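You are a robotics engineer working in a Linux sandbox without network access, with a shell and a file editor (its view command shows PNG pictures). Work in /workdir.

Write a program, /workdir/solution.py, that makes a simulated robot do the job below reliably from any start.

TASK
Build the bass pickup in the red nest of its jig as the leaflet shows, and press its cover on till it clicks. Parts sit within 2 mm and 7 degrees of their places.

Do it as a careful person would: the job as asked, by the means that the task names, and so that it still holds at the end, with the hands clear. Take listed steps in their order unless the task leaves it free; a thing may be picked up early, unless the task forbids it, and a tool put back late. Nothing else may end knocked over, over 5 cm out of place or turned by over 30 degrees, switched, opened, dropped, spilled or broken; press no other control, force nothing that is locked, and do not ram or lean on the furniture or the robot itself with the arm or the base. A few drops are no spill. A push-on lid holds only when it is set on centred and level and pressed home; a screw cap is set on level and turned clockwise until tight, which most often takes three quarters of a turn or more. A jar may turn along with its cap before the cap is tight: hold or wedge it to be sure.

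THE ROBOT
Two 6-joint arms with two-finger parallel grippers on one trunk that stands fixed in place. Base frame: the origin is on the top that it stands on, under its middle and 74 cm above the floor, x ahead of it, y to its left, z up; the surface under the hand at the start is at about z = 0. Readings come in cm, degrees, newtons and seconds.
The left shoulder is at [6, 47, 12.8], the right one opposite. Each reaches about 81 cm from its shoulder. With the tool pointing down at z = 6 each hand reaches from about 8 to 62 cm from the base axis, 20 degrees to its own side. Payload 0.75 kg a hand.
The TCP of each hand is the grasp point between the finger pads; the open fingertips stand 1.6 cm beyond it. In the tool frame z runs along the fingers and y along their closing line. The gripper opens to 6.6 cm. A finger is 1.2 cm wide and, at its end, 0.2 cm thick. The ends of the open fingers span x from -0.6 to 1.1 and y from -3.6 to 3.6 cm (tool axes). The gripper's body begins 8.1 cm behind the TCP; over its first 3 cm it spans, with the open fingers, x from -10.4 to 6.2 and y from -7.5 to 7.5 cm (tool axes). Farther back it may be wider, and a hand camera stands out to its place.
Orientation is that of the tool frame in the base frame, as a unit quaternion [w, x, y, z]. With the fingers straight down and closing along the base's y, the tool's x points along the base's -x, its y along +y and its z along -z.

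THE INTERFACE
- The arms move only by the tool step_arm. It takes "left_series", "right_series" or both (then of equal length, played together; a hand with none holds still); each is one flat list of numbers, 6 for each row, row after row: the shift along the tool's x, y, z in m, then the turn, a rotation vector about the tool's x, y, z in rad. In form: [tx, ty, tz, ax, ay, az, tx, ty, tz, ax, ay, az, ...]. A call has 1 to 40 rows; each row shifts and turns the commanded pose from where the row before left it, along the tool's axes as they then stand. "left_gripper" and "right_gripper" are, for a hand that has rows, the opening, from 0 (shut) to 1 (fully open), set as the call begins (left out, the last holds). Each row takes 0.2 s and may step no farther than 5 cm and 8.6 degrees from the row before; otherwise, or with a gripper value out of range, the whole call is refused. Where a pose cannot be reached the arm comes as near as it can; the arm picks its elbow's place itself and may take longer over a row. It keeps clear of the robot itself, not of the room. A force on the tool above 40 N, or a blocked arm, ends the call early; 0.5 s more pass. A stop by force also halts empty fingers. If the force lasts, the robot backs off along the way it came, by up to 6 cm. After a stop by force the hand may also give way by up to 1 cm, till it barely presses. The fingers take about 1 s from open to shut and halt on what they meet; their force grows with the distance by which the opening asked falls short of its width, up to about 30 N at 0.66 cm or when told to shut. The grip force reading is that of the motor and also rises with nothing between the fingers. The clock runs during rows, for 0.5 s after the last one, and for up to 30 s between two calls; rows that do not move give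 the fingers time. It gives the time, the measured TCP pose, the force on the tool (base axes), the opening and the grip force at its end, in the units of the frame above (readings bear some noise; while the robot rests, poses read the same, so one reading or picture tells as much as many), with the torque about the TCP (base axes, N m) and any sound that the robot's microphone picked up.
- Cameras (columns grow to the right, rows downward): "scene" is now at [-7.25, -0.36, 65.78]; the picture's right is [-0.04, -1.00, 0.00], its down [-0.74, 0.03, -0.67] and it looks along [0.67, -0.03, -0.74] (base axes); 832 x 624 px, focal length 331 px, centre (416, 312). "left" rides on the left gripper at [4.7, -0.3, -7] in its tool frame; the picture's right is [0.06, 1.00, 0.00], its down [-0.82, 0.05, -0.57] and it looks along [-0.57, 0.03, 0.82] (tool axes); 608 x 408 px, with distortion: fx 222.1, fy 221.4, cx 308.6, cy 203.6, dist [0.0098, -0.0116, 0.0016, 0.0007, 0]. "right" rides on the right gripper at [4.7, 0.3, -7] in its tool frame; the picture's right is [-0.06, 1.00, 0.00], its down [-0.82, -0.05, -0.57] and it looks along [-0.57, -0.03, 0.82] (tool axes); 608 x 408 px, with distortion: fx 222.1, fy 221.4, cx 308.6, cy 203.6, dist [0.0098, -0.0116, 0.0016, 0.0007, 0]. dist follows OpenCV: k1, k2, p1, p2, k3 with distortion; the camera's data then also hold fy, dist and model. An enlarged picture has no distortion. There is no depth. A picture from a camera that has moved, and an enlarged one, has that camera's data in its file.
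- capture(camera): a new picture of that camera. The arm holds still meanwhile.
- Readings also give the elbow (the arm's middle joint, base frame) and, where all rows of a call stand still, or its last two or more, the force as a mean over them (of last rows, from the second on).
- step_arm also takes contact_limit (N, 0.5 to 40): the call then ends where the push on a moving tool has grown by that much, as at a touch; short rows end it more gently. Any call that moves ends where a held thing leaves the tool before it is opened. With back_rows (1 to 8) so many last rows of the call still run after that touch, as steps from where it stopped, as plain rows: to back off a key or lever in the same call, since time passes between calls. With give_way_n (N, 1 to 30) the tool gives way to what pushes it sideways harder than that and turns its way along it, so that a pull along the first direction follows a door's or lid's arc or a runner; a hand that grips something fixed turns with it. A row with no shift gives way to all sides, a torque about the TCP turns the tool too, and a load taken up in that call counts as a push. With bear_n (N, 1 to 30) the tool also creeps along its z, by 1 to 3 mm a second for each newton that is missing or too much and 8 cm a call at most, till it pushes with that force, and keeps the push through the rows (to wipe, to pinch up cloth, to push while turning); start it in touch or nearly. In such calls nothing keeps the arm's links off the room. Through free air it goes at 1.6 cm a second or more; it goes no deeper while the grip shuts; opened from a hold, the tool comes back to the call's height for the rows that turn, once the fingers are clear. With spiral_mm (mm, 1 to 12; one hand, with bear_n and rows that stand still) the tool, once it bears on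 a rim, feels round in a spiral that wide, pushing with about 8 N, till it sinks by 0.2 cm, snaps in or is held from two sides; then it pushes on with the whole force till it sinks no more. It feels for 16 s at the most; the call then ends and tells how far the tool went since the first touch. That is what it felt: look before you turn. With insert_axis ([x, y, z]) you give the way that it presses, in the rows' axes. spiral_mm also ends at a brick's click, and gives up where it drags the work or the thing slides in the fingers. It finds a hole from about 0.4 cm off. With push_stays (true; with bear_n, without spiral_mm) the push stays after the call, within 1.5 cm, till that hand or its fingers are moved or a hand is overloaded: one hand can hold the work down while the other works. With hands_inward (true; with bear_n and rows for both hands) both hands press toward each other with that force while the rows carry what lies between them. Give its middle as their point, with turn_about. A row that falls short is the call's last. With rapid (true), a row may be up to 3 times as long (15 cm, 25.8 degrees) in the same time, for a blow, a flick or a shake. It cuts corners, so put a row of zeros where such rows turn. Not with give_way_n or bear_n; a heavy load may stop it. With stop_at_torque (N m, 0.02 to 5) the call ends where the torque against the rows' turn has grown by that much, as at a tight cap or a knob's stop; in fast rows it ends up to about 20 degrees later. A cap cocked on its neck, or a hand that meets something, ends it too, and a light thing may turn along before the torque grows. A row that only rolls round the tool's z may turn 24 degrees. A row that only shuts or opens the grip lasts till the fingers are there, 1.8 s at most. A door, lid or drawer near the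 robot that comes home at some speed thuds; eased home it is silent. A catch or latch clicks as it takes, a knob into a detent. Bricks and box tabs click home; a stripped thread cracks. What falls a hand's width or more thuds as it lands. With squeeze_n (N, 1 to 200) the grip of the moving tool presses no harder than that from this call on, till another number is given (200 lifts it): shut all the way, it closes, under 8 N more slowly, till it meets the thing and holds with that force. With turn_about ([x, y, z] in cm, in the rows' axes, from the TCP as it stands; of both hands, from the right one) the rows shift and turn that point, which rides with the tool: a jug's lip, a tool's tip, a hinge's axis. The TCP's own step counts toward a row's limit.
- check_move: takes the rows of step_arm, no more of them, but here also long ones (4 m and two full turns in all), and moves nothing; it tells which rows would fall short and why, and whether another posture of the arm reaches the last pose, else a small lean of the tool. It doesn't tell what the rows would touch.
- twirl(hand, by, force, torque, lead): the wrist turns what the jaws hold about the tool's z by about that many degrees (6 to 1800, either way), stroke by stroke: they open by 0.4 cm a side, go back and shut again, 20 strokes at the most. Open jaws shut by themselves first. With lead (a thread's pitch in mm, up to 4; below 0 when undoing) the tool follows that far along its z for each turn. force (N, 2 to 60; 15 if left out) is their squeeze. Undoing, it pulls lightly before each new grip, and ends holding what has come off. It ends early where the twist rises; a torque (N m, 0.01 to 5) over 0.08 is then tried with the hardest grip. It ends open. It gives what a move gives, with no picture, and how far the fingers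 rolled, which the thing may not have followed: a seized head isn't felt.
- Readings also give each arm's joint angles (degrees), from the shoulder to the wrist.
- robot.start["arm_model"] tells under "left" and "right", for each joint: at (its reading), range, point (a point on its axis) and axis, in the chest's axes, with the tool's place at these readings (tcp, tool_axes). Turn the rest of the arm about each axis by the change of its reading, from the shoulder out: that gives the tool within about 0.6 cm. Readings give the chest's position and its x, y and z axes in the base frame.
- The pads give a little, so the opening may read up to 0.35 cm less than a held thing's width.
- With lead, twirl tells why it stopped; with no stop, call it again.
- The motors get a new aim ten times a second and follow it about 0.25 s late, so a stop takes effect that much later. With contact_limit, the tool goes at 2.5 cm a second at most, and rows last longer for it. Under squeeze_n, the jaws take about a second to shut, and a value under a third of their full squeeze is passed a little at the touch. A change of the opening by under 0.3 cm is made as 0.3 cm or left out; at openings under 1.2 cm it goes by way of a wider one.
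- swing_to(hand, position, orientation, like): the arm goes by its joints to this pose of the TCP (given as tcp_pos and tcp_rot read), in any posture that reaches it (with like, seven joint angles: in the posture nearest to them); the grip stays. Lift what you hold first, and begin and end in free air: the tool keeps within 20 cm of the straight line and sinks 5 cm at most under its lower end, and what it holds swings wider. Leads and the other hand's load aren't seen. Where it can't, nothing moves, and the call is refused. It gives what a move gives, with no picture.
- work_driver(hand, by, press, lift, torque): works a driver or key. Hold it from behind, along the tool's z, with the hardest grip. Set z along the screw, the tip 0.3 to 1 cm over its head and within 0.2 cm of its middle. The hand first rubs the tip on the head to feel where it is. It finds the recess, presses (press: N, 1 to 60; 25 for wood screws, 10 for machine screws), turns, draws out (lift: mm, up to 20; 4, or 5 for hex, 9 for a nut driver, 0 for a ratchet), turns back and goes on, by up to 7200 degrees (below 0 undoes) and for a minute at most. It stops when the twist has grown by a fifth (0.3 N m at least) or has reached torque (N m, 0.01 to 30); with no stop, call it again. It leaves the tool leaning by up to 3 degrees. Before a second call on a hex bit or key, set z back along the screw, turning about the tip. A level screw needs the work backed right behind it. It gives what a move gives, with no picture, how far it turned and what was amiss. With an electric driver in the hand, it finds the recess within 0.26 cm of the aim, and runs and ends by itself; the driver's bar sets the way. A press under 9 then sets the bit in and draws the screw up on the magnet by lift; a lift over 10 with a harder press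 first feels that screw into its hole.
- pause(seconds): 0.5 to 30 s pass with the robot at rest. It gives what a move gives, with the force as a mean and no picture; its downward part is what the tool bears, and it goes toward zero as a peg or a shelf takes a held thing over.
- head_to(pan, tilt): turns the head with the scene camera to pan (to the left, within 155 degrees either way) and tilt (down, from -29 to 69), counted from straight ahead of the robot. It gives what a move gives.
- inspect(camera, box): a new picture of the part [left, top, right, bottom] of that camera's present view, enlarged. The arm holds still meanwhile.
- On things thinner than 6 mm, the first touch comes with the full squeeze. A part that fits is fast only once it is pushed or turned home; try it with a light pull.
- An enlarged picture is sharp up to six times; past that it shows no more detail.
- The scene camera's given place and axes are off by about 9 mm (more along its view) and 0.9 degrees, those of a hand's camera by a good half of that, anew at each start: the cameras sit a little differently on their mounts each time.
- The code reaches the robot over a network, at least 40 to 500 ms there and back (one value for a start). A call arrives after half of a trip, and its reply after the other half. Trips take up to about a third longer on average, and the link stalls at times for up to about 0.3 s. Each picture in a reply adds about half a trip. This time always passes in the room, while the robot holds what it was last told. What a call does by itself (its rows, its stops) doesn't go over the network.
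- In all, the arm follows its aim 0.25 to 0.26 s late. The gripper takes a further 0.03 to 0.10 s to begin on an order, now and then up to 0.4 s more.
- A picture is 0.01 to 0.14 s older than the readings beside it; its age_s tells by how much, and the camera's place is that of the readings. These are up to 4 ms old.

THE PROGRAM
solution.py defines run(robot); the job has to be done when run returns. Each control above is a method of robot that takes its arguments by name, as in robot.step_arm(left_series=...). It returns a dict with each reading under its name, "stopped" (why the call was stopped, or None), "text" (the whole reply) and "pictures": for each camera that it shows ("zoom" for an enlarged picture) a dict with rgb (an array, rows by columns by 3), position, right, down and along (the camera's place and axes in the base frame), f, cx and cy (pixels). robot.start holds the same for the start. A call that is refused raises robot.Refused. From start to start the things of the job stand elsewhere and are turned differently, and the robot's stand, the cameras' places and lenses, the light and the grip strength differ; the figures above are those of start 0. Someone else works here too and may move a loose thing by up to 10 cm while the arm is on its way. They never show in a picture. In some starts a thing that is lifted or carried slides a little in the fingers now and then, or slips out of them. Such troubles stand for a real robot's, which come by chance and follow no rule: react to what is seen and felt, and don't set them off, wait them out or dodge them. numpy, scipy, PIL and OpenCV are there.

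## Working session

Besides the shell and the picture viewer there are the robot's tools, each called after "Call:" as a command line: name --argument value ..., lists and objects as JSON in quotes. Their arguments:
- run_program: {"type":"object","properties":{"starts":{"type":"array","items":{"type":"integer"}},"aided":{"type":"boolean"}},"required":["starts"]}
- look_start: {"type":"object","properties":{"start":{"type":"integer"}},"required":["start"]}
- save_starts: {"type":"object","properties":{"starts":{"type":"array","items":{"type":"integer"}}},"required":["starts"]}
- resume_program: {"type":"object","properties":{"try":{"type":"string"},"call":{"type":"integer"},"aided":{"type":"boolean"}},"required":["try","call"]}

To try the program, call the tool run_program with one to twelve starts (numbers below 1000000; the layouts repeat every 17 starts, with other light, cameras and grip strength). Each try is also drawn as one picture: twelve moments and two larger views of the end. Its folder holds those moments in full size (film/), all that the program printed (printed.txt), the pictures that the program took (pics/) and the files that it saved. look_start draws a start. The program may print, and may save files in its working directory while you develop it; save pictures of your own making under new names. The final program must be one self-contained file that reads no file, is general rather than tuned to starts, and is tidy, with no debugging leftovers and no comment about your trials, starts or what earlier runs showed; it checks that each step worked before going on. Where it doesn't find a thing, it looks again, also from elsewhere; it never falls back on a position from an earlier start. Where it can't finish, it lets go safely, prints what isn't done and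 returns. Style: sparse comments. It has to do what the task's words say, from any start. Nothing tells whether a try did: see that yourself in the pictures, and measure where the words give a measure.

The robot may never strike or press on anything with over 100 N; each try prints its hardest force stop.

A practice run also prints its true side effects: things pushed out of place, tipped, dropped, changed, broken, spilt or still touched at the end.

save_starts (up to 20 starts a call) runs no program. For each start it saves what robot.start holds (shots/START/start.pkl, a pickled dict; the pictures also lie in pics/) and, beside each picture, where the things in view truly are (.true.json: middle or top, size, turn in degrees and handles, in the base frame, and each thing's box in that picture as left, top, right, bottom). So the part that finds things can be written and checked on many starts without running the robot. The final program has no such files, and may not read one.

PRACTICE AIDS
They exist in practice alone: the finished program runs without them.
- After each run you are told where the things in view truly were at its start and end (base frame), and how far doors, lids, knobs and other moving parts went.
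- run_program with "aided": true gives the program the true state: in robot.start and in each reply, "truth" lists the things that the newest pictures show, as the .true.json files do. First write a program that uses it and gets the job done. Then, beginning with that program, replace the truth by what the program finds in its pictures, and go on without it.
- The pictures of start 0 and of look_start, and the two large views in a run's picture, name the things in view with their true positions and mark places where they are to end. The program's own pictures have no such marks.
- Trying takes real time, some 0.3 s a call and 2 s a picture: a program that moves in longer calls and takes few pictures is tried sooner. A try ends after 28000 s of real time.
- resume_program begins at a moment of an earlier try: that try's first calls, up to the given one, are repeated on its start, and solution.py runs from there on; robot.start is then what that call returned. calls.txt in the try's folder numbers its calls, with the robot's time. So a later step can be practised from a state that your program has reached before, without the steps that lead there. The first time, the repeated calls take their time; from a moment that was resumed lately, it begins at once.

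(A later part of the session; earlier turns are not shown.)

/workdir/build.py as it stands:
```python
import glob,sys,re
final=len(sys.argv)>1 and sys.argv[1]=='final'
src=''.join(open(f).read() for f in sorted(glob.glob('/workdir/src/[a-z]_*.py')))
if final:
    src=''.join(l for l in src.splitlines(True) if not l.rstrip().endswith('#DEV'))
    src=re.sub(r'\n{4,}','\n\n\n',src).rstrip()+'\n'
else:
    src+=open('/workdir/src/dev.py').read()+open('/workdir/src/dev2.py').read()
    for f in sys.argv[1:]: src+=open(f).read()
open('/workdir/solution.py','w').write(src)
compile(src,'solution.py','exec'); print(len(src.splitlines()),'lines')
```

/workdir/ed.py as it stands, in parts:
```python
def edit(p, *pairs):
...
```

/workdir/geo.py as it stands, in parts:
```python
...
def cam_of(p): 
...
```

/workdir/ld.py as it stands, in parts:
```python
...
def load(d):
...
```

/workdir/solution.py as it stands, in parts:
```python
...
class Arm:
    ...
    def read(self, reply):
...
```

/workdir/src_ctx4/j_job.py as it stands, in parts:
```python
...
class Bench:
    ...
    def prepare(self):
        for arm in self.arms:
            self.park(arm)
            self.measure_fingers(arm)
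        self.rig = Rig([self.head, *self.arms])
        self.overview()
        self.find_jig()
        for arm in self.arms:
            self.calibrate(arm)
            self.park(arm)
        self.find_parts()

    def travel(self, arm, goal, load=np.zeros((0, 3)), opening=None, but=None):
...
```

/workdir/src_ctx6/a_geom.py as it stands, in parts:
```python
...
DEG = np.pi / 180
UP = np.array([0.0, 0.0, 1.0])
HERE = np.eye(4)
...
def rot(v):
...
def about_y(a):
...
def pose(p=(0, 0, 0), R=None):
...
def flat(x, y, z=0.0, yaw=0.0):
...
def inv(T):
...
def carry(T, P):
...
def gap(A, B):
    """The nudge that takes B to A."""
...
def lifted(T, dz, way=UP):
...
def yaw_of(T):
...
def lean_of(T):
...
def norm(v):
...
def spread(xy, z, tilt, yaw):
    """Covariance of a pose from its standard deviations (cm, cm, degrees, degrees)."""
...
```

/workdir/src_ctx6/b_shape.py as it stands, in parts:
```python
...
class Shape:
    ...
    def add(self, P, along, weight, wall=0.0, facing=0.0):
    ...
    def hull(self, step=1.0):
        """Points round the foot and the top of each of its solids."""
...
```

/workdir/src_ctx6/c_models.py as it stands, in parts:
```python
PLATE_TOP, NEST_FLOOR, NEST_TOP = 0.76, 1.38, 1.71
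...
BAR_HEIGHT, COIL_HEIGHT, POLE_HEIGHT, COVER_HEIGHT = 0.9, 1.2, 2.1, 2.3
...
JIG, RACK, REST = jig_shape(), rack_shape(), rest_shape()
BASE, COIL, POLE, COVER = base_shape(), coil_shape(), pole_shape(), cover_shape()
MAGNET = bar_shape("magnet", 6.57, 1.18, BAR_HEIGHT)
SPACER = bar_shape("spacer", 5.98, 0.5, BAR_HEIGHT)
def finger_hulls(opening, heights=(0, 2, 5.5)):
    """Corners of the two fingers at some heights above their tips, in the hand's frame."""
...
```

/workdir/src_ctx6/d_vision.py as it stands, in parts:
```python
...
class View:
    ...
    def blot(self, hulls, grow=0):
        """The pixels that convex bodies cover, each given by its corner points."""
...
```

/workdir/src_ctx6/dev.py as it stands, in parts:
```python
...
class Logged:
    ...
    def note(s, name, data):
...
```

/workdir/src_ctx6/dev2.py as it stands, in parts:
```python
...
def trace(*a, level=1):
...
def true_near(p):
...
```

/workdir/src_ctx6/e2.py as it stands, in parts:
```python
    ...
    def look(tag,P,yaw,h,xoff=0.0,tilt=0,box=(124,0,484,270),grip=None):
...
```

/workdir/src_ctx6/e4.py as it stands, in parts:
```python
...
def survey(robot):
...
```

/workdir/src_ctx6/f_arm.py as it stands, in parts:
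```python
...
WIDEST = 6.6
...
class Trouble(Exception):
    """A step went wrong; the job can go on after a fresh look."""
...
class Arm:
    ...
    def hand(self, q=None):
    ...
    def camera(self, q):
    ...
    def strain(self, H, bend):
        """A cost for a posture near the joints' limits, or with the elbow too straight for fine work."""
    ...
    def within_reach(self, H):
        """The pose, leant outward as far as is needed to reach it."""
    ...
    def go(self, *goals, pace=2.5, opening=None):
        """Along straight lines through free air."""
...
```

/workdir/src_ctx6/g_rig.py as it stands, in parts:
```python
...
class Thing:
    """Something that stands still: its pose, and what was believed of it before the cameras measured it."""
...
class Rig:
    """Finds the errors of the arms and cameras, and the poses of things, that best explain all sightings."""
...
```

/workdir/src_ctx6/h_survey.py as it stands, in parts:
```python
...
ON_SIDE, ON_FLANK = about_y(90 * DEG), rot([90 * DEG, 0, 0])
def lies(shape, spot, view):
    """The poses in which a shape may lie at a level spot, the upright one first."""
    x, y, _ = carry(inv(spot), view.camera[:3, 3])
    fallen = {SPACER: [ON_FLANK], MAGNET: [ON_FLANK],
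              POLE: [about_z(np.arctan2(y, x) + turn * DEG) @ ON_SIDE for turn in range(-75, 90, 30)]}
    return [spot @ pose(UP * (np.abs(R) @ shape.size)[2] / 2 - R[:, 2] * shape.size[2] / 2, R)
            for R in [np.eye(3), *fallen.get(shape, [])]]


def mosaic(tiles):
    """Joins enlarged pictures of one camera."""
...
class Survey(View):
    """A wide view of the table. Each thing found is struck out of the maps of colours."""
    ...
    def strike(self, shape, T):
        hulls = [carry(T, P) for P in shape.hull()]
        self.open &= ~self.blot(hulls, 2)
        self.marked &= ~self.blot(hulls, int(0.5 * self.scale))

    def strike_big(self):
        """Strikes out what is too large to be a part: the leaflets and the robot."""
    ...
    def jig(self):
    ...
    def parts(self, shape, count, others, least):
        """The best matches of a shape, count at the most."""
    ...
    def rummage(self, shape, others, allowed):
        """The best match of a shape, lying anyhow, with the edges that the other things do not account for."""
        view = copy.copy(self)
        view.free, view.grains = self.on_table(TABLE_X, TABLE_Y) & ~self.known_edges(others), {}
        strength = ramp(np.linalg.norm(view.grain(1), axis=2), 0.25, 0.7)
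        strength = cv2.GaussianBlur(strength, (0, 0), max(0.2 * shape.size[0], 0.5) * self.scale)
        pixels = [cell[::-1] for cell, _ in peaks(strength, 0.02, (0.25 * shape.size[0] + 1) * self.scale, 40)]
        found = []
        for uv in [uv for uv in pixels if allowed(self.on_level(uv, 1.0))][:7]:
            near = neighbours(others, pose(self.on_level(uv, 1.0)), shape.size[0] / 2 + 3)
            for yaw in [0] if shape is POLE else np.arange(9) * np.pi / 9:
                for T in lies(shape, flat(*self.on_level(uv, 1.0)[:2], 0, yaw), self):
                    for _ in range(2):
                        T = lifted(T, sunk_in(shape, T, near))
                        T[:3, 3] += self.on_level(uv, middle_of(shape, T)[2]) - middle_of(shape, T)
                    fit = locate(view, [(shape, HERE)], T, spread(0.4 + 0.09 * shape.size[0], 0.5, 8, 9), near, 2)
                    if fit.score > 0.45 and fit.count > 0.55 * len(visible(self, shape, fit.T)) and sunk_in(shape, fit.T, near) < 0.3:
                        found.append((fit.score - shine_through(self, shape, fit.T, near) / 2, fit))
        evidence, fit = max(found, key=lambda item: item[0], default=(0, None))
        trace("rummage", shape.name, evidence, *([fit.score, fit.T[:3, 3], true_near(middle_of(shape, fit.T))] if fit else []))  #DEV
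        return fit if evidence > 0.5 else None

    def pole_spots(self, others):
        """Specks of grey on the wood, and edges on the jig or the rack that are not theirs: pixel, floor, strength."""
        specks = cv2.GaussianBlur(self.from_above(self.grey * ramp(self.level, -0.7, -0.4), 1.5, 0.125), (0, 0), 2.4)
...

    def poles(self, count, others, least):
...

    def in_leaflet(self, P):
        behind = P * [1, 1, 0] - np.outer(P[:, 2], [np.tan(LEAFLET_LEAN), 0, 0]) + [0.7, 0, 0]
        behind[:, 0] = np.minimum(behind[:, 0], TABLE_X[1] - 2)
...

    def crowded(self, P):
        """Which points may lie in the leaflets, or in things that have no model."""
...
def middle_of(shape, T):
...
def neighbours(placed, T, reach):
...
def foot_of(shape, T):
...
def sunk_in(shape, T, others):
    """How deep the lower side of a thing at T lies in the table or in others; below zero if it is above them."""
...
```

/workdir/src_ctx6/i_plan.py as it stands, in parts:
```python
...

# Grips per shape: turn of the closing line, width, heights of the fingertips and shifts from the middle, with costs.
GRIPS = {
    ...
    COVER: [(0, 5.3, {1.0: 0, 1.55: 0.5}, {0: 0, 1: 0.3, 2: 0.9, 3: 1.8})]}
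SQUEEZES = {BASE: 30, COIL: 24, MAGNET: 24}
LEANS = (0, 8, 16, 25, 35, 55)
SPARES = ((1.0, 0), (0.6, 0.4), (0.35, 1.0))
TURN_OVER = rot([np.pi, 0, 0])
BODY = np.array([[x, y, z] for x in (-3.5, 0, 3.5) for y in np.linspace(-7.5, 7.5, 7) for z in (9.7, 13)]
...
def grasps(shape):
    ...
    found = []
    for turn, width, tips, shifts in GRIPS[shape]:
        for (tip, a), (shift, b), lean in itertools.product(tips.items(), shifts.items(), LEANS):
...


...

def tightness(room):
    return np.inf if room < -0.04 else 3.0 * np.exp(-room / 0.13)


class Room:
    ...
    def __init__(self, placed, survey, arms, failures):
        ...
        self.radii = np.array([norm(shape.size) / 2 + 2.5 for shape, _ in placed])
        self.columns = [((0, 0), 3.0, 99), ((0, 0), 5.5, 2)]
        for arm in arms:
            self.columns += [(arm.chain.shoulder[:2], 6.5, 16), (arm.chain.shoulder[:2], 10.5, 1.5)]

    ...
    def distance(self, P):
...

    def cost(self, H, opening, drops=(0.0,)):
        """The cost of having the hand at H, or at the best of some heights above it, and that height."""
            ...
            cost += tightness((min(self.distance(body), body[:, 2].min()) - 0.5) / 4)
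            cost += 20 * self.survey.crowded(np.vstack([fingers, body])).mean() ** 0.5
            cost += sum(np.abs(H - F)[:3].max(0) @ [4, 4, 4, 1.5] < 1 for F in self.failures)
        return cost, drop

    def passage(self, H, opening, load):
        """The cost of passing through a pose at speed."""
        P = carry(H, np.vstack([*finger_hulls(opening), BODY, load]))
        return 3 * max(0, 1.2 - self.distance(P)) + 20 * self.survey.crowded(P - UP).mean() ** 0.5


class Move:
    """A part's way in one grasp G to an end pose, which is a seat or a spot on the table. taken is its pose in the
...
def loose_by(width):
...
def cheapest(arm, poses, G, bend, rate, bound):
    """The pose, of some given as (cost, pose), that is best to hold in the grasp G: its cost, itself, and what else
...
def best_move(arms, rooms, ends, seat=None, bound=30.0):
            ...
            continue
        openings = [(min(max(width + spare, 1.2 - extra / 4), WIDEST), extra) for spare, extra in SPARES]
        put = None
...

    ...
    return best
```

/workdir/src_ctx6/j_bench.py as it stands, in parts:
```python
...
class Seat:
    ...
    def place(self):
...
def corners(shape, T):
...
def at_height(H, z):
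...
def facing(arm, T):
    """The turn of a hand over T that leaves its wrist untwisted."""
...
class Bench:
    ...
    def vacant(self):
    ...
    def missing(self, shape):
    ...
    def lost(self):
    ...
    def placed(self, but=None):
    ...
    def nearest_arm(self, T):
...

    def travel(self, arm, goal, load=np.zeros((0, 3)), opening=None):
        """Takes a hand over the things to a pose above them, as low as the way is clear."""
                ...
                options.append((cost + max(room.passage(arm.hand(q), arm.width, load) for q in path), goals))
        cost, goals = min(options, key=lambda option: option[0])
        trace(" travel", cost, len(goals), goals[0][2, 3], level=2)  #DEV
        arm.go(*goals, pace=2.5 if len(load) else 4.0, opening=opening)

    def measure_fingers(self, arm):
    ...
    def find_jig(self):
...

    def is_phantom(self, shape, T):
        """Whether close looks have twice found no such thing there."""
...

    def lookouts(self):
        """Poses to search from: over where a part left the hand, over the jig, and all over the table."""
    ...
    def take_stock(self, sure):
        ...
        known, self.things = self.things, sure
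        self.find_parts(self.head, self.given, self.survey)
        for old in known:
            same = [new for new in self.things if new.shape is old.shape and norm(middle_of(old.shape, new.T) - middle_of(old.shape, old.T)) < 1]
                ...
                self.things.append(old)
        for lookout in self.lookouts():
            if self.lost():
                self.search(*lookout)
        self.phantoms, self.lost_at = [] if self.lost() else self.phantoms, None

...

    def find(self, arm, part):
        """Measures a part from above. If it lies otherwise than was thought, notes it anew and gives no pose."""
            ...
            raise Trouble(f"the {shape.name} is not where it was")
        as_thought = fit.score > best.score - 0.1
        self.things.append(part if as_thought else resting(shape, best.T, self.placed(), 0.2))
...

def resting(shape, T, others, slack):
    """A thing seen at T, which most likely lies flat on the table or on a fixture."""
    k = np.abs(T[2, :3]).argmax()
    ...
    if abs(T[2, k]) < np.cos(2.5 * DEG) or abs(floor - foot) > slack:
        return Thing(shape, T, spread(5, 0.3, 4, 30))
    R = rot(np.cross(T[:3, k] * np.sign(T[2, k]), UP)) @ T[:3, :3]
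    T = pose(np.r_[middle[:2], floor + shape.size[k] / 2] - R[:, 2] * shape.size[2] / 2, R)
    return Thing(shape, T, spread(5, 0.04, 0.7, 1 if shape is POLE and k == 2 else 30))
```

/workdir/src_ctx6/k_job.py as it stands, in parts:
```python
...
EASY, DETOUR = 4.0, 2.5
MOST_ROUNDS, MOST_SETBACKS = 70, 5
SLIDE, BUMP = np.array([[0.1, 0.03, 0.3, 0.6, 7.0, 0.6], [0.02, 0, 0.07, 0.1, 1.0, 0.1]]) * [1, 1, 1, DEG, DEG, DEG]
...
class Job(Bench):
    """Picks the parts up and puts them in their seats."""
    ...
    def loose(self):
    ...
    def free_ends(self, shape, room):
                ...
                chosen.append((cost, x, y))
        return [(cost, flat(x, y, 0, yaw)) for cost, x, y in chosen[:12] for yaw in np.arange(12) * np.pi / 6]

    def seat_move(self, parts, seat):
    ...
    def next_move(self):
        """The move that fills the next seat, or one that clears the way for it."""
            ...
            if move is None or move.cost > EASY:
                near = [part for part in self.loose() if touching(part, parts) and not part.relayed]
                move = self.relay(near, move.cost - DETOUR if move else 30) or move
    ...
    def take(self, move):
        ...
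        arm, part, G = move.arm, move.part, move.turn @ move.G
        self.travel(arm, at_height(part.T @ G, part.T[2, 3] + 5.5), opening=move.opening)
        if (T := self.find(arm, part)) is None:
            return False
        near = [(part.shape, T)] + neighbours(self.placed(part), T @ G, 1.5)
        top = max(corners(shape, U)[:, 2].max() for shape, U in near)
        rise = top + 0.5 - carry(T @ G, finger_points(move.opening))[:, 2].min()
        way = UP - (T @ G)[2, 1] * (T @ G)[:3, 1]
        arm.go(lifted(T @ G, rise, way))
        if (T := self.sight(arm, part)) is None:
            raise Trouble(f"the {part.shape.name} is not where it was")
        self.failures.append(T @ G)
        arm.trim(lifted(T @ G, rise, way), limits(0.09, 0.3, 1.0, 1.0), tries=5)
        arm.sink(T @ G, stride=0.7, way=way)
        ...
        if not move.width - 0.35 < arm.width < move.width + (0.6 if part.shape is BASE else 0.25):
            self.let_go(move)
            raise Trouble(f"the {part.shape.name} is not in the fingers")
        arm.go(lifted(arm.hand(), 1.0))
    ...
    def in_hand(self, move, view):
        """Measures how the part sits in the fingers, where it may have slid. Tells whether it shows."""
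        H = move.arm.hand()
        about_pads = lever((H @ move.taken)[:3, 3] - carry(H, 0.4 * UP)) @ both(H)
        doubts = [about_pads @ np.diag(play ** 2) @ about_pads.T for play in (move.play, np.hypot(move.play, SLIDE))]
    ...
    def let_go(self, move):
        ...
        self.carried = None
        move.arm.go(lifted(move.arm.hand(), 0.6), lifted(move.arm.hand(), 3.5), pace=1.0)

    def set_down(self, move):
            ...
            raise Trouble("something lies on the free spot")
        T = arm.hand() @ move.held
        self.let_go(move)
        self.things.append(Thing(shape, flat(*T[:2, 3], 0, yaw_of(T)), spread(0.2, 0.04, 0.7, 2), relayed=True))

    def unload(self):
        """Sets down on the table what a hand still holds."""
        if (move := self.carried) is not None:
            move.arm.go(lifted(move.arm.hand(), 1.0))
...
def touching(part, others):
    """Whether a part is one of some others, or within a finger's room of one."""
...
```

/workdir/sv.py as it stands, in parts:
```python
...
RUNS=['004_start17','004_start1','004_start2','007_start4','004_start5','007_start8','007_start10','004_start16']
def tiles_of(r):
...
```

View /workdir/v/a.png

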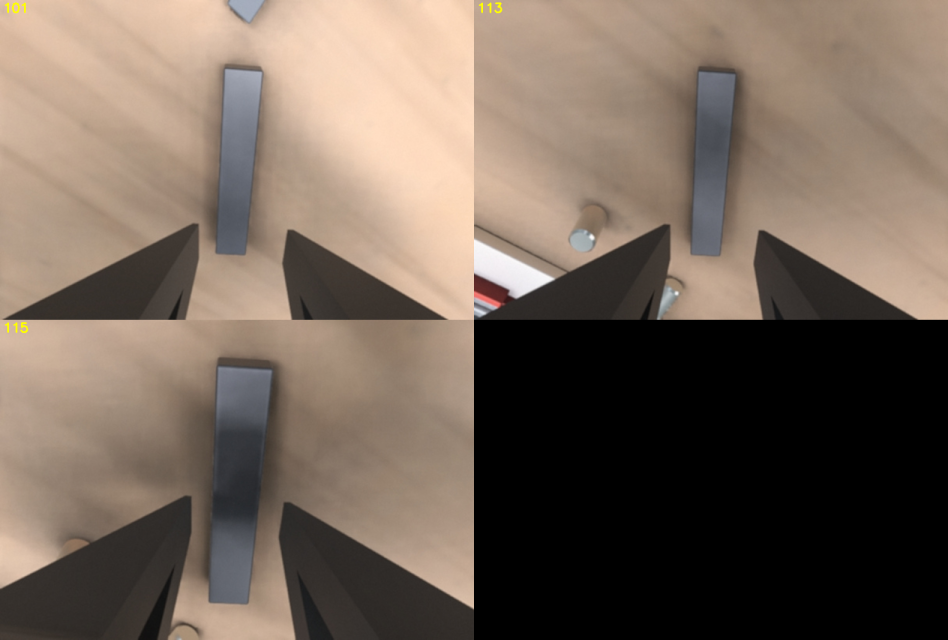

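```bash
cd /workdir && cat > e_1.py <<'E'
from ed import edit
edit('src/i_plan.py',
(("# Grips per shape", "SQUEEZES"), '''def flank_of(shape):
    return pose((0, -shape.size[1] / 2, shape.size[2] / 2), ON_FLANK.T)


# Grips per shape: frame, width, heights of the fingertips with their cost and most lean, shifts with their cost.
GRIPS = {
    BASE: [(HERE, 4.8, [(0.27, 0, 16)], {0: 0, 0.8: 0.3, 1.5: 0.6, 2.5: 1.5})],
    MAGNET: [(HERE, 1.19, [(0.42, 0, 35), (0.22, 0.8, 45)], {0: 0, 1: 0.4, 2: 1.2}),
             (flank_of(MAGNET), 0.9, [(0.62, 0, 25)], {0: 0, 1: 0.4, 2: 1.2})],
    SPACER: [(HERE, 0.495, [(0.42, 0, 35)], {0: 0, 1: 0.2, 2: 0.6, 2.6: 1.2}),
             (flat(0, 0, 0, 90 * DEG), 6.0, [(0.42, 1.5, 55), (0.2, 1.6, 55), (0, 1.7, 55)], {0: 0, 0.25: 0.3})],
    COIL: [(HERE, 2.3, [(0.5, 0, 45), (0.88, 0.6, 25)], {0: 0, 1: 0.4, 2: 1.0, 2.8: 1.8}),
           (flank_of(COIL), 1.2, [(0.9, 0, 25)], {0: 0, 1: 0.4, 2: 1.0})],
    POLE: [(HERE, 0.95, [(1.15, 0, 55), (1.45, 0.5, 55)], {0: 0, 0.2: 0.6})],
    COVER: [(HERE, 5.3, [(1.0, 0, 45), (1.55, 0.5, 45)], {0: 0, 1: 0.3, 2: 0.9, 3: 1.8})]}
'''),
("LEANS = (0, 8, 16, 25, 35, 55)", "LEANS = (0, 8, 16, 25, 35, 45, 55)"),
(("    for turn, width, tips, shifts in GRIPS", "def tightness"), '''    for frame, width, tips, shifts in GRIPS[shape]:
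        for (tip, a, most), (shift, b), lean in itertools.product(tips, shifts.items(), LEANS):
            for x, angle in itertools.product({shift, -shift}, {lean * DEG, -lean * DEG} if lean <= most else ()):
                G = pose((x - 0.15 * np.sin(angle), 0, tip + 0.5 * abs(np.sin(angle))), about_y(angle))
                cost = a + b + lean / (25 if shape is POLE else 12) * (1.3 if angle > 0 else 1)
                found.append((cost, width, frame @ G))
    return sorted(found, key=lambda grasp: grasp[0])


def likenesses(shape, T):
    """The poses that look the same as T."""
    turns = [flat(0, 0, 0, a) for a in np.linspace(0, 2 * np.pi, 16 if shape is POLE else 2, endpoint=False)]
    if lean_of(T) > 1:
        turns += [U @ pose(UP * shape.size[2], TURN_OVER) for U in turns]
    return [T @ U for U in turns]


def swung(T, G):
    """The poses into which fingers that close askew at G turn a bar that lies at T."""
    pivot = pose(carry(T, G[:3, 3]))
    return [pivot @ flat(0, 0, 0, angle * DEG) @ inv(pivot) @ T for angle in (-45, -25, 25, 45)]


def on_edge(shape, T):
    """A pose at T from which a part falls flat when it is let go of."""
    return T @ pose((0, -shape.size[1] / 2, 0)) @ pose(R=rot([45 * DEG, 0, 0])) @ pose((0, shape.size[1] / 2, 0))


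def way_out(H):
    """The steepest way that runs along the pads."""
    return UP - H[2, 1] * H[:3, 1]


'''),
("[((0, 0), 3.0, 99), ((0, 0), 5.5, 2)]", "[((0, 0), 3.2, 99), ((0, 0), 5.5, 2)]"),
("[(arm.chain.shoulder[:2], 6.5, 16), (arm.chain.shoulder[:2], 10.5, 1.5)]", "[(arm.chain.shoulder[:2], radius, top) for radius, top in ((6.5, 16), (10.8, 13), (12, 8))]"),
("            cost += 20 * self.survey.crowded(np.vstack([fingers, body])).mean() ** 0.5\n", "            cost += self.crowding(np.vstack([fingers, body]))\n"),
("    def cost(self, H, opening", '''    def crowding(self, P):
        return np.inf if self.survey.in_leaflet(P, -0.2).any() else 20 * self.survey.crowded(P).mean() ** 0.5

    def cost(self, H, opening'''),
("        return 3 * max(0, 1.2 - self.distance(P)) + 20 * self.survey.crowded(P - UP).mean() ** 0.5", "        return 3 * max(0, 1.2 - self.distance(P)) + self.crowding(P - 0.7 * UP)"),
(("        openings = [(min(max(width + spare", None), '''        swings = seat is None and shape in (MAGNET, SPACER) and G[1, 1] > 0.9
        put = None
        for part, room in rooms.items():
            def rate(H):
                across = width + swings * 3.1 * abs(H[:3, 1] @ part.T[:3, 0])
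                openings = [(min(max(across + spare, 1.2 - extra / 4), WIDEST), extra) for spare, extra in SPARES]
                return min((room.cost(H, opening)[0] + extra, opening) for opening, extra in openings)

            starts = [(0, T) for T in likenesses(shape, part.T)]
            starts += [(4, U) for _, T in starts if swings for U in swung(T, G)]
            if all((T @ G)[2, 2] < 0.5 for _, T in starts):
                continue
            if put is None:
                put = cheapest(arm, ends, G, bend, lambda H: room.cost(H, loose_by(width), drops), bound - grip)
            take = cheapest(arm, starts, G, 38, rate, bound - grip - put[0])
            if grip + put[0] + take[0] < bound - 0.05:
                bound = grip + put[0] + take[0]
                best = Move(bound, arm, G, width, part, *take[1:], put[1], seat)
    return best
'''),
)
edit('src/h_survey.py',
("{SPACER: [ON_FLANK], MAGNET: [ON_FLANK],", "{SPACER: [ON_FLANK], MAGNET: [ON_FLANK], COIL: [ON_FLANK],"),
("    def in_leaflet(self, P):", "    def in_leaflet(self, P, margin=0.7):"),
("0, 0]) + [0.7, 0, 0]", "0, 0]) + [margin, 0, 0]"),
)
edit('src/k_job.py',
("        return [(cost, flat(x, y, 0, yaw)) for cost, x, y in chosen[:12] for yaw in np.arange(12) * np.pi / 6]\n",
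 """        ends = [(cost, flat(x, y, 0, yaw)) for cost, x, y in chosen[:12] for yaw in np.arange(12) * np.pi / 6]
        return ends + [(cost + 1, on_edge(shape, T)) for cost, T in ends if shape in (MAGNET, COIL)]
"""),
("""        self.travel(arm, at_height(part.T @ G, part.T[2, 3] + 5.5), opening=move.opening)
        if (T := self.find(arm, part)) is None:
            return False
""","""        self.failures.append(part.T @ G)
        self.travel(arm, at_height(part.T @ G, part.T[2, 3] + 5.5), opening=move.opening)
        if (T := self.find(arm, part)) is None:
            self.failures.pop()
            return False
"""),
("        way = UP - (T @ G)[2, 1] * (T @ G)[:3, 1]\n", "        way = way_out(T @ G)\n"),
("        self.failures.append(T @ G)\n", ""),
("""        move.arm.go(lifted(move.arm.hand(), 0.6), lifted(move.arm.hand(), 3.5), pace=1.0)""",
 """        H = move.arm.hand()
        move.arm.go(lifted(H, 0.6, way_out(H)), lifted(H, 3.5, way_out(H)), pace=1.0)"""),
("spread(0.2, 0.04, 0.7, 2), relayed=True))", "spread(0.3, 0.04, 0.7, 3), relayed=True))"),
)
E
python3 e_1.py && cat >> pl.py <<'E'
E
sed -i "s/^RUNS=.*/RUNS=['004_start17','018_start1','004_start2','007_start4','018_start5','018_start8','018_start9','007_start10','004_start16']/" sv.py && timeout 550 python3 pl.py 5 1
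```

```text
018_start8 [35.48 14.04  0.  ] 17
bas l 0.0 | RELAY mag l 7.0 L-35 [21. 43.]>[20. 20.] | mag l 0.0 | spa l 0.1 | spa l 0.3 | coi l 0.0 | coi l 1.4 | pol l 1.3 | pol l 1.3 | pol l 1.3 | pol l 1.4 | pol l 1.7 L-8 | pol l 2.5 L-25 | pol l 3.6 L-35 | RELAY pol r 1.1 L-16 [ 58. -13.]>[21.  4.] | pol l 1.3 | cov l 0.2
018_start1 [33.29 -2.49 -0.  ] 16
bas l 1.2 L8 | mag l 0.8 L-8 | spa r 0.2 | spa r 0.7 | coi l 1.1 L-8 | coi r 6.1 L-25 | pol r 1.3 | pol r 1.3 | pol r 1.4 | pol l 1.7 L-8 | pol r 1.3 | pol r 1.4 | pol r 1.8 L-8 | !!no pole piece is to be seen | cov r 0.1
```

```bash
cd /workdir && cat > e_2.py <<'E'
from ed import edit
edit('src/i_plan.py',
("    POLE: [(HERE, 0.95, [(1.15, 0, 55), (1.45, 0.5, 55)], {0: 0, 0.2: 0.6})],",
 "    POLE: [(HERE, 0.95, [(1.15, 0, 55), (1.45, 0.5, 55)], {0: 0, 0.2: 0.6}),\n           (flank_of(POLE) @ flat(0, 0, 0, 0), POLE_HEIGHT, [(0.25, 0, 16)], {0: 0, 0.35: 0.4})],".replace(" @ flat(0, 0, 0, 0)","")),
)
edit('src/k_job.py',
("        return ends + [(cost + 1, on_edge(shape, T)) for cost, T in ends if shape in (MAGNET, COIL)]\n",
"""        if shape is POLE:
            return ends + [(cost + 8, T @ inv(flank_of(POLE))) for cost, T in ends]
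        return ends + [(cost + 1, on_edge(shape, T)) for cost, T in ends if shape in (MAGNET, COIL)]
"""),
("if touching(part, parts) and not part.relayed]", "if touching(part, parts) and not (move and part.relayed)]"),
("""            self.let_go(move)
            raise Trouble(f"the {part.shape.name} is not in the fingers")""",
"""            self.phantoms.append((part.shape, middle_of(part.shape, T)))
            self.let_go(move)
            raise Trouble(f"the {part.shape.name} is not in the fingers")"""),
(("        T = arm.hand() @ move.held\n        self.let_go(move)", "    def unload"),
"""        T = arm.hand() @ move.held
        self.let_go(move)
        T = T if shape is POLE else flat(*T[:2, 3], 0, yaw_of(T))
        self.things.append(resting(shape, T, [], 1.0, near=0.3))
        self.things[-1].relayed = True

"""),
)
edit('src/h_survey.py',
("""        self.open &= ~self.blot(hulls, 2)
        self.marked &= ~self.blot(hulls, int(0.5 * self.scale))
""","""        self.open = self.open & ~self.blot(hulls, 2)
        self.marked = self.marked & ~self.blot(hulls, int(0.5 * self.scale))
"""),
('''        """The best match of a shape, lying anyhow, with the edges that the other things do not account for."""''',
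 '''        """The best matches of a shape, lying anyhow, with the edges that the other things do not account for."""'''),
(("        evidence, fit = max(found, key", "    def pole_spots"),
'''        trace("rummage", shape.name, *[np.r_[fit.T[:3, 3], e].round(2) for e, fit in sorted(found, key=lambda item: -item[0])[:3]])  #DEV
        return [fit for evidence, fit in sorted(found, key=lambda item: -item[0]) if evidence > 0.48]

    def matches(self, shape, count, others, least):
        return self.poles(count, others, least) if shape is POLE else self.parts(shape, count, others, least)

    def suspects(self, shape, others, allowed):
        """Fits of all that may be a lost part, the likelier first."""
        yield from copy.copy(self).matches(shape, 3, others, 0.41)
        yield from self.rummage(shape, others, allowed)

'''),
)
edit('src/j_bench.py',
("""        cost, goals = min(options, key=lambda option: option[0])
""","""        cost, goals = min(options, key=lambda option: option[0])
        if cost > 15:
            raise Trouble("there is no clear way for the hand")
"""),
(("    def is_phantom", "    def lookouts"), '''    def misses(self, shape, T):
        """How often a close look has found no such thing there."""
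        return sum(other is shape and norm(middle_of(shape, T) - middle) < 1.5 for other, middle in self.phantoms)

    def is_possible(self, shape, T):
        """Whether a thing can lie at T: before the leaflets, and not inside anything."""
        inside = sunk_in(shape, T, neighbours(self.placed(), T, 6)) > 0.45
        return not inside and not self.survey.in_leaflet(middle_of(shape, T)[None]).any()

    def strike_known(self, survey):
        for shape, T in self.placed():
            survey.strike(shape, T)
        survey.strike_big()

    def find_parts(self):
        """Adds to the things those that are missing and that the survey shows clearly."""
        survey, sightings = self.survey, []
        survey.camera = self.head.camera(self.given)
        self.strike_known(survey)
        for shape in (RACK, BASE, COVER, COIL, REST, MAGNET, SPACER, POLE):
            if (count := self.missing(shape)) > 0:
                others = self.placed()
                fits = survey.matches(shape, count + sum(other is shape for other, _ in self.phantoms) // 2, others, 0.5)
                for fit in [fit for fit in fits if self.misses(shape, fit.T) < 2][:count]:
                    self.things.append(resting(shape, fit.T, others, 0.35))
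                    sightings.append((self.things[-1], fit))
                trace("found", shape.name, len(fits), "of", count, *[np.r_[fit.T[:3, 3], fit.score].round(1) for fit in fits])  #DEV
        for thing, fit in sightings:
            self.rig.add(self.head, self.given, survey, thing, fit)
        survey.camera = self.head.camera(self.given)

    def confirm(self, shape, T):
        """Takes a close look at what may be a lost part, and adds it to the things if it is one."""
        arm, room, (x, y, z) = self.nearest_arm(T), self.room(), middle_of(shape, T)
        poses = [arm.within_reach(flat(x, y, z + height, facing(arm, T) + turn * DEG))
                 for height in (6, 9) for turn in (0, 45, -45, 90, -90)]
        costs = [room.passage(H, WIDEST) + min(arm.strain(H, 0), 3) + 0.1 * H[2, 3] for H in poses]
        trace("SUSPECT", shape.name, T[:3, 3], lean_of(T), min(costs), true_near(middle_of(shape, T)))  #DEV
        try:
            if min(costs) < 7:
                self.travel(arm, poses[np.argmin(costs)], opening=WIDEST)
                self.find(arm, resting(shape, T, self.placed(), 0.35, near=0.6), 0.53)
                return self.survey.strike(shape, self.things[-1].T)
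        except Trouble:
            pass
        self.phantoms.append((shape, middle_of(shape, T)))

    def search(self, survey):
        """Follows up whatever in a wide view may be a lost part."""
        for shape in self.lost():
            for fit in survey.suspects(shape, self.placed(), lambda spot: not self.survey.in_leaflet(spot[None]).any()):
                if self.is_possible(shape, fit.T) and not self.misses(shape, fit.T):
                    self.confirm(shape, fit.T)
                if self.missing(shape) == 0:
                    break

    def look_round(self, x, y, height, yaw):
        """A wide view of a hand's camera, from high over a spot."""
        arm = self.nearest_arm(flat(x, y))
        self.travel(arm, flat(x, y, height, yaw), opening=WIDEST)
        size = np.array(arm.lens["rgb"].shape[1::-1])
        boxes = [np.r_[size * low, size * np.add(low, 0.42)] for low in itertools.product((0.1, 0.48), (0, 0.38))]
        tiles = [self.robot.inspect(camera=arm.side, box=box.astype(int).tolist())["pictures"]["zoom"] for box in boxes]
        note("tiles", side=arm.side, camera=arm.camera(arm.q), hulls=arm.finger_hulls(), placed=[(s.name, U) for s, U in self.placed()], lost=[s.name for s in self.lost()])  #DEV
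        survey = Survey(mosaic(tiles), arm.camera(arm.q), arm.finger_hulls())
        self.strike_known(survey)
        return survey

'''),
("        self.find_parts(self.head, self.given, self.survey)\n", "        self.find_parts()\n"),
("""        for lookout in self.lookouts():
            if self.lost():
                self.search(*lookout)
""","""        self.search(self.survey)
        for lookout in self.lookouts():
            if self.lost():
                with contextlib.suppress(Trouble):
                    self.search(self.look_round(*lookout))
"""),
(("    def find(self, arm, part):", "        as_thought = "), '''    def find(self, arm, part, least=0.47):
        """Measures a part from above. If it lies otherwise than was thought, notes it anew and gives no pose."""
        shape, view = part.shape, arm.look(corners(part.shape, part.T), 35)
        self.things = [thing for thing in self.things if thing is not part]
        fit = self.fit(arm, part, view, 0)
        rivals = [self.fit(arm, part, view, spread(0.5, 0.45, 4, 5))]
        if fit.score < 0.68:
            rivals += [self.fit(arm, Thing(shape, T, spread(0.5, 0.06, 1, 12)), view, 0)
                       for T in lies(shape, flat(*foot_of(shape, part.T), yaw_of(part.T)), view)]
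        best = max([fit] + [rival for rival in rivals if rival.count > 50 and self.is_possible(shape, rival.T)],
                   key=lambda rival: rival.score)
        if best.score < least:
            self.phantoms.append((shape, middle_of(shape, part.T)))
            raise Trouble(f"the {shape.name} is not where it was")
'''),
("""def resting(shape, T, others, slack):
    \"\"\"A thing seen at T, which most likely lies flat on the table or on a fixture.\"\"\"""",
"""def resting(shape, T, others, slack, near=5.0):
    \"\"\"A thing seen near T, which most likely lies flat on the table or on a fixture.\"\"\""""),
("spread(5, 0.3, 4, 30))", "spread(near, 0.3, 4, 10 * near))"),
("spread(5, 0.04, 0.7, 1 if shape is POLE and k == 2 else 30))", "spread(near, 0.04, 0.7, 1 if shape is POLE and k == 2 else 10 * near))"),
("    def travel(self, arm, goal, load=np.zeros((0, 3)), opening=None):", "    def travel(self, arm, goal, load=NO_LOAD, opening=None):"),
)
edit('src/i_plan.py',
("    def passage(self, H, opening, load):", "    def passage(self, H, opening, load=NO_LOAD):"),
("TURN_OVER = rot", "NO_LOAD = np.zeros((0, 3))\nTURN_OVER = rot"),
)
E
python3 e_2.py && cat > pl.py <<'E'
# offline planner test on surveyed layouts
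import sys,time,pickle
from sv import *
import geo
geo.trace=lambda *a,level=1: print('   ',*[np.round(x,2) if isinstance(x,(float,np.ndarray)) else x for x in a]) if level<1 else None
geo.note=lambda *a,**k:None
geo.true_near=lambda p:''
class R: pass
def job_of(r):
    s=int(r.split('start')[1])%17
    rb=R(); rb.start=pickle.load(open(f'shots/{s}/start.pkl','rb')); job=Job(rb); job.rig=Rig([job.head,*job.arms])
    T,truth=tiles_of(r); job.given=cam_of(T[0]); job.survey=Survey(mosaic(T),job.given); job.find_jig(); job.find_parts()
    A,B=[],[]
    for t in job.loose():
        m=middle_of(t.shape,t.T); c=min([x['centre'] for x in truth if t.shape.name.split()[-1] in x['name']],key=lambda c:norm(c-m),default=None)
        if c is not None and norm(c-m)<3.5: A.append(m[0]+1j*m[1]); B.append(c[0]+1j*c[1])
    A,B=np.array(A),np.array(B); k=np.vdot(A-A.mean(),B-B.mean()); k/=abs(k); o=B.mean()-k*A.mean(); M=flat(o.real,o.imag,0,np.angle(k))
    for t in job.things+[job.jig]: t.T=M@t.T
    job.survey.camera=M@job.survey.camera; job.truth=truth
    return job
def tell(mv):
    g=(gap(mv.G,HERE)*[1,1,1,57,57,57]); H=mv.part.T@mv.turn@mv.G; E=mv.end@mv.G
    return (f"{'' if mv.seat else 'RELAY '}{mv.shape.name[:3]} {mv.arm.side[0]} {mv.cost:.1f}"+(f" L{np.degrees(lean_of(H)):.0f}/{np.degrees(lean_of(E)):.0f}" if lean_of(H)+lean_of(E)>.05 else '')
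        +(f" w{mv.width}/{mv.opening:.1f} {mv.part.T[:2,3].round(0)}>{mv.end[:2,3].round(0)}" if not mv.seat else ''))
def play(job,most=30):
    out=[]
    for k in range(most):
        if not job.vacant(): break
        t0=time.time(); seat=job.vacant()[0]
        try: mv=job.next_move()
        except Trouble as e: out.append(f'!!{e}'); seat.found=seat.place(); continue
        out.append(tell(mv)+(f' ({time.time()-t0:.0f}s)' if time.time()-t0>5 else ''))
        job.things.remove(mv.part)
        if mv.seat: seat.found=seat.place()
        else: job.things.append(Thing(mv.shape,mv.end if mv.shape is POLE else flat(*mv.end[:2,3],0,yaw_of(mv.end)),None,True))
    return ' | '.join(out)
if __name__=='__main__':
  for r in [RUNS[int(k)] if k.isdigit() else k for k in sys.argv[1:]] or RUNS:
    job=job_of(r); print(r,job.jig.T[:3,3],len(job.things))
    for shape in job.lost(): print('  lost',shape.name,[(f.T[:3,3].round(1),round(f.score,2),job.is_possible(shape,f.T)) for f in job.survey.suspects(shape,job.placed(),lambda s:not job.survey.in_leaflet(s[None]).any())][:6])
    print(play(job))
E
timeout 550 python3 pl.py 5 1 4
```

```text
018_start8 [33.93 13.01  0.  ] 17
bas l 0.0 | RELAY mag l 8.5 L35/35 w1.19/4.4 [19. 42.]>[15. 24.] | mag l 0.0 | spa l 0.1 | spa l 0.3 | coi l 0.0 | coi l 1.4 | pol l 1.2 | pol l 1.2 | pol l 1.2 | pol l 1.3 | pol l 1.8 | pol l 2.4 L25/25 | pol r 3.3 L35/35 | RELAY pol r 0.8 L16/16 w0.95/1.9 [ 57. -14.]>[18.  4.] | pol l 1.2 | cov l 0.7
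018_start1 [33.9 -2.  -0. ] 16
  lost pole piece [(array([ 30.2, -13. ,   0. ]), np.float64(0.59), True), (array([ 23.3, -41.7,   0.5]), np.float64(0.39), True), (array([ 7.1, -1.1,  0.6]), np.float64(0.62), True), (array([6.6, 2.2, 0.6]), np.float64(0.6), True), (array([ 7.1, -0.8,  0.8]), np.float64(0.66), True), (array([ 7.2, -0.8,  0.8]), np.float64(0.65), True)]
bas l 1.2 L3/8 | mag l 0.8 L8/8 | spa r 0.2 | spa r 0.7 L10/0 | coi l 1.0 L8/8 | coi r 6.2 L25/25 | pol r 1.4 | pol r 1.4 | pol r 1.7 | pol l 1.7 L8/8 | pol r 1.3 | pol r 1.7 L8/8 | pol r 1.8 L8/8 | !!no pole piece is to be seen | cov r 0.1
018_start5 [33.93  3.   -0.  ] 17
bas l 0.1 | mag l 0.1 | spa r 0.9 L8/8 | spa r 1.5 L8/8 | coi l 0.0 | coi l 1.4 | pol l 1.7 L8/8 | pol l 1.4 | pol l 1.3 | pol l 1.3 | pol l 1.5 | pol l 1.4 | pol r 2.0 L16/16 | RELAY pol l 2.9 L45/45 w0.95/1.9 [29.  6.]>[36. 27.] | pol l 1.3 | cov r 1.1 L8/8
```

```bash
cd /workdir && cat > dp.py <<'E'
# planner stress: random drop poses
from pl import *
rng=np.random.default_rng(int(sys.argv[1])); job=job_of('018_start5'); all_things=list(job.things)
cases=[(MAGNET,ON_FLANK),(SPACER,ON_FLANK),(POLE,ON_SIDE),(COIL,ON_FLANK),(MAGNET,np.eye(3))]
for shape,Rm in [cases[int(k)] for k in sys.argv[2]]:
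  out=[]
  for trial in range(int(sys.argv[3])):
    for seat in sum(job.steps,[]): seat.found=None
    job.things=list(all_things)
    while job.vacant()[0].shape is not shape or len([t for t in job.things if t.shape is shape])>1:
        seat=job.vacant()[0]; seat.found=seat.place(); job.things.remove([t for t in job.things if t.shape is seat.shape][0])
    job.things=[t for t in job.things if t.shape is not shape]
    while True:
        floor=PLATE_TOP*(trial%3==2)
        T=flat(*(job.jig.T[:2,3]+rng.uniform(-1,1,2)*[9,12]),floor,rng.uniform(0,7))@pose(UP*(np.abs(Rm)@shape.size)[2]/2-Rm[:,2]*shape.size[2]/2,Rm)
        P=carry(T,np.vstack(shape.hull(.3))); P=P[P[:,2]>floor+0.1]; d=job.room().distance(P)
        m=middle_of(shape,T); on=JIG.solids[0][0].distance(carry(inv(job.jig.T),m)[:2])<0
        if on==bool(floor) and 0.0<d<(0.25 if trial%3 else 1.5): break
    job.things.append(Thing(shape,T,None)); t0=time.time(); n=len(job.vacant()); seq=[]
    for k in range(4):
        try: mv=job.next_move()
        except Trouble: seq.append(f'NOWAY d{d:.2f} {carry(inv(job.jig.T),m).round(1)}'); break
        seq.append(f"{mv.cost:.0f}"+('' if mv.shape is shape else mv.shape.name[:3])+('w' if mv.width!=GRIPS[mv.shape][0][1] else ''))
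        if mv.seat: break
        job.things.remove(mv.part); job.things.append(Thing(mv.shape,mv.end if mv.shape is POLE else flat(*mv.end[:2,3],0,yaw_of(mv.end)),None,True))
    out.append('>'.join(seq)+f'({time.time()-t0:.0f}s)')
  print(shape.name,'flat' if Rm[2,2] else 'fallen',' '.join(out),flush=True)
E
(timeout 560 python3 dp.py 1 014 9 & timeout 560 python3 dp.py 2 23 12; wait)
```

```text
magnet flat 3w>0(1s) 4w>0(1s) 3pol>3w>0(2s) 3w>0(0s) 0pol>1pol>3w>0(2s) 4w>0(1s) 3w>0(0s) NOWAY d0.16 [ 0.  -5.2  0.6](2s) 4w>0(1s)
spacer flat 9w>0(2s) NOWAY d0.06 [-8.7  7.6  0.3](2s) 6w>0(1s) 0pol>9w>0(3s) 0pol>0pol>11w>0(4s) 6w>0(1s) NOWAY d0.06 [-2.2 -6.5  0.3](2s) NOWAY d0.21 [-9.1 -5.1  0.3](2s) 10w>0(2s)
pole piece flat 9w>3>1(4s) 11w>7(3s) 4>1(2s) 9w>3>1(4s) 3>1(2s) 4(1s) 8w>3>1(4s) 3>1(2s) 6(2s) 3>1(2s) 3>1(2s) 4>1(3s)
magnet flat 0(0s) 1(0s) 1(0s) 1(0s) 2(0s) 2(0s) 1(0s) 0(0s) 1(0s)
coil flat 3w>1(1s) 3pol>3w>1(3s) 5w>1(1s) 0pol>3w>1(1s) 3w>1(1s) 4w>1(1s) 3w>1(1s) 0pol>3w>1(1s) 3pol>7w>1(4s) 3w>1(1s) 3w>1(1s) 5w>1(1s)
```

```bash
cd /workdir && sed -i 's/MOST_ROUNDS, MOST_SETBACKS = 70, 5/MOST_ROUNDS, MOST_SETBACKS = 80, 6/' src/k_job.py && python3 build.py && cat > names.py <<'E'
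# undefined / unused global names in solution.py
import ast,builtins,sys
src=open(sys.argv[1] if len(sys.argv)>1 else 'solution.py').read(); t=ast.parse(src)
stores,loads,attrs,defs=set(),set(),set(),set()
for n in ast.walk(t):
    if isinstance(n,ast.Name): (loads if isinstance(n.ctx,ast.Load) else stores).add(n.id)
    elif isinstance(n,(ast.FunctionDef,ast.ClassDef)): stores.add(n.name); defs.add(n.name)
    elif isinstance(n,ast.arg): stores.add(n.arg)
    elif isinstance(n,ast.alias): stores.add((n.asname or n.name).split('.')[0])
    elif isinstance(n,ast.ExceptHandler) and n.name: stores.add(n.name)
    elif isinstance(n,ast.Attribute): (attrs if isinstance(n.ctx,ast.Load) else defs).add(n.attr)
print('undefined',sorted(loads-stores-set(dir(builtins))))
print('unused',sorted(x for x in (stores|defs)-loads-attrs if not x.startswith('_') and x!='run'))
selfattrs={n.attr for n in ast.walk(t) if isinstance(n,ast.Attribute) and isinstance(n.value,ast.Name) and n.value.id in('self','arm','move','job','survey','room','view','seat','fit','part')}
print('unknown attrs',sorted(selfattrs-defs-stores))
E
python3 names.py
```

```text
2164 lines
undefined []
unused []
unknown attrs []
```

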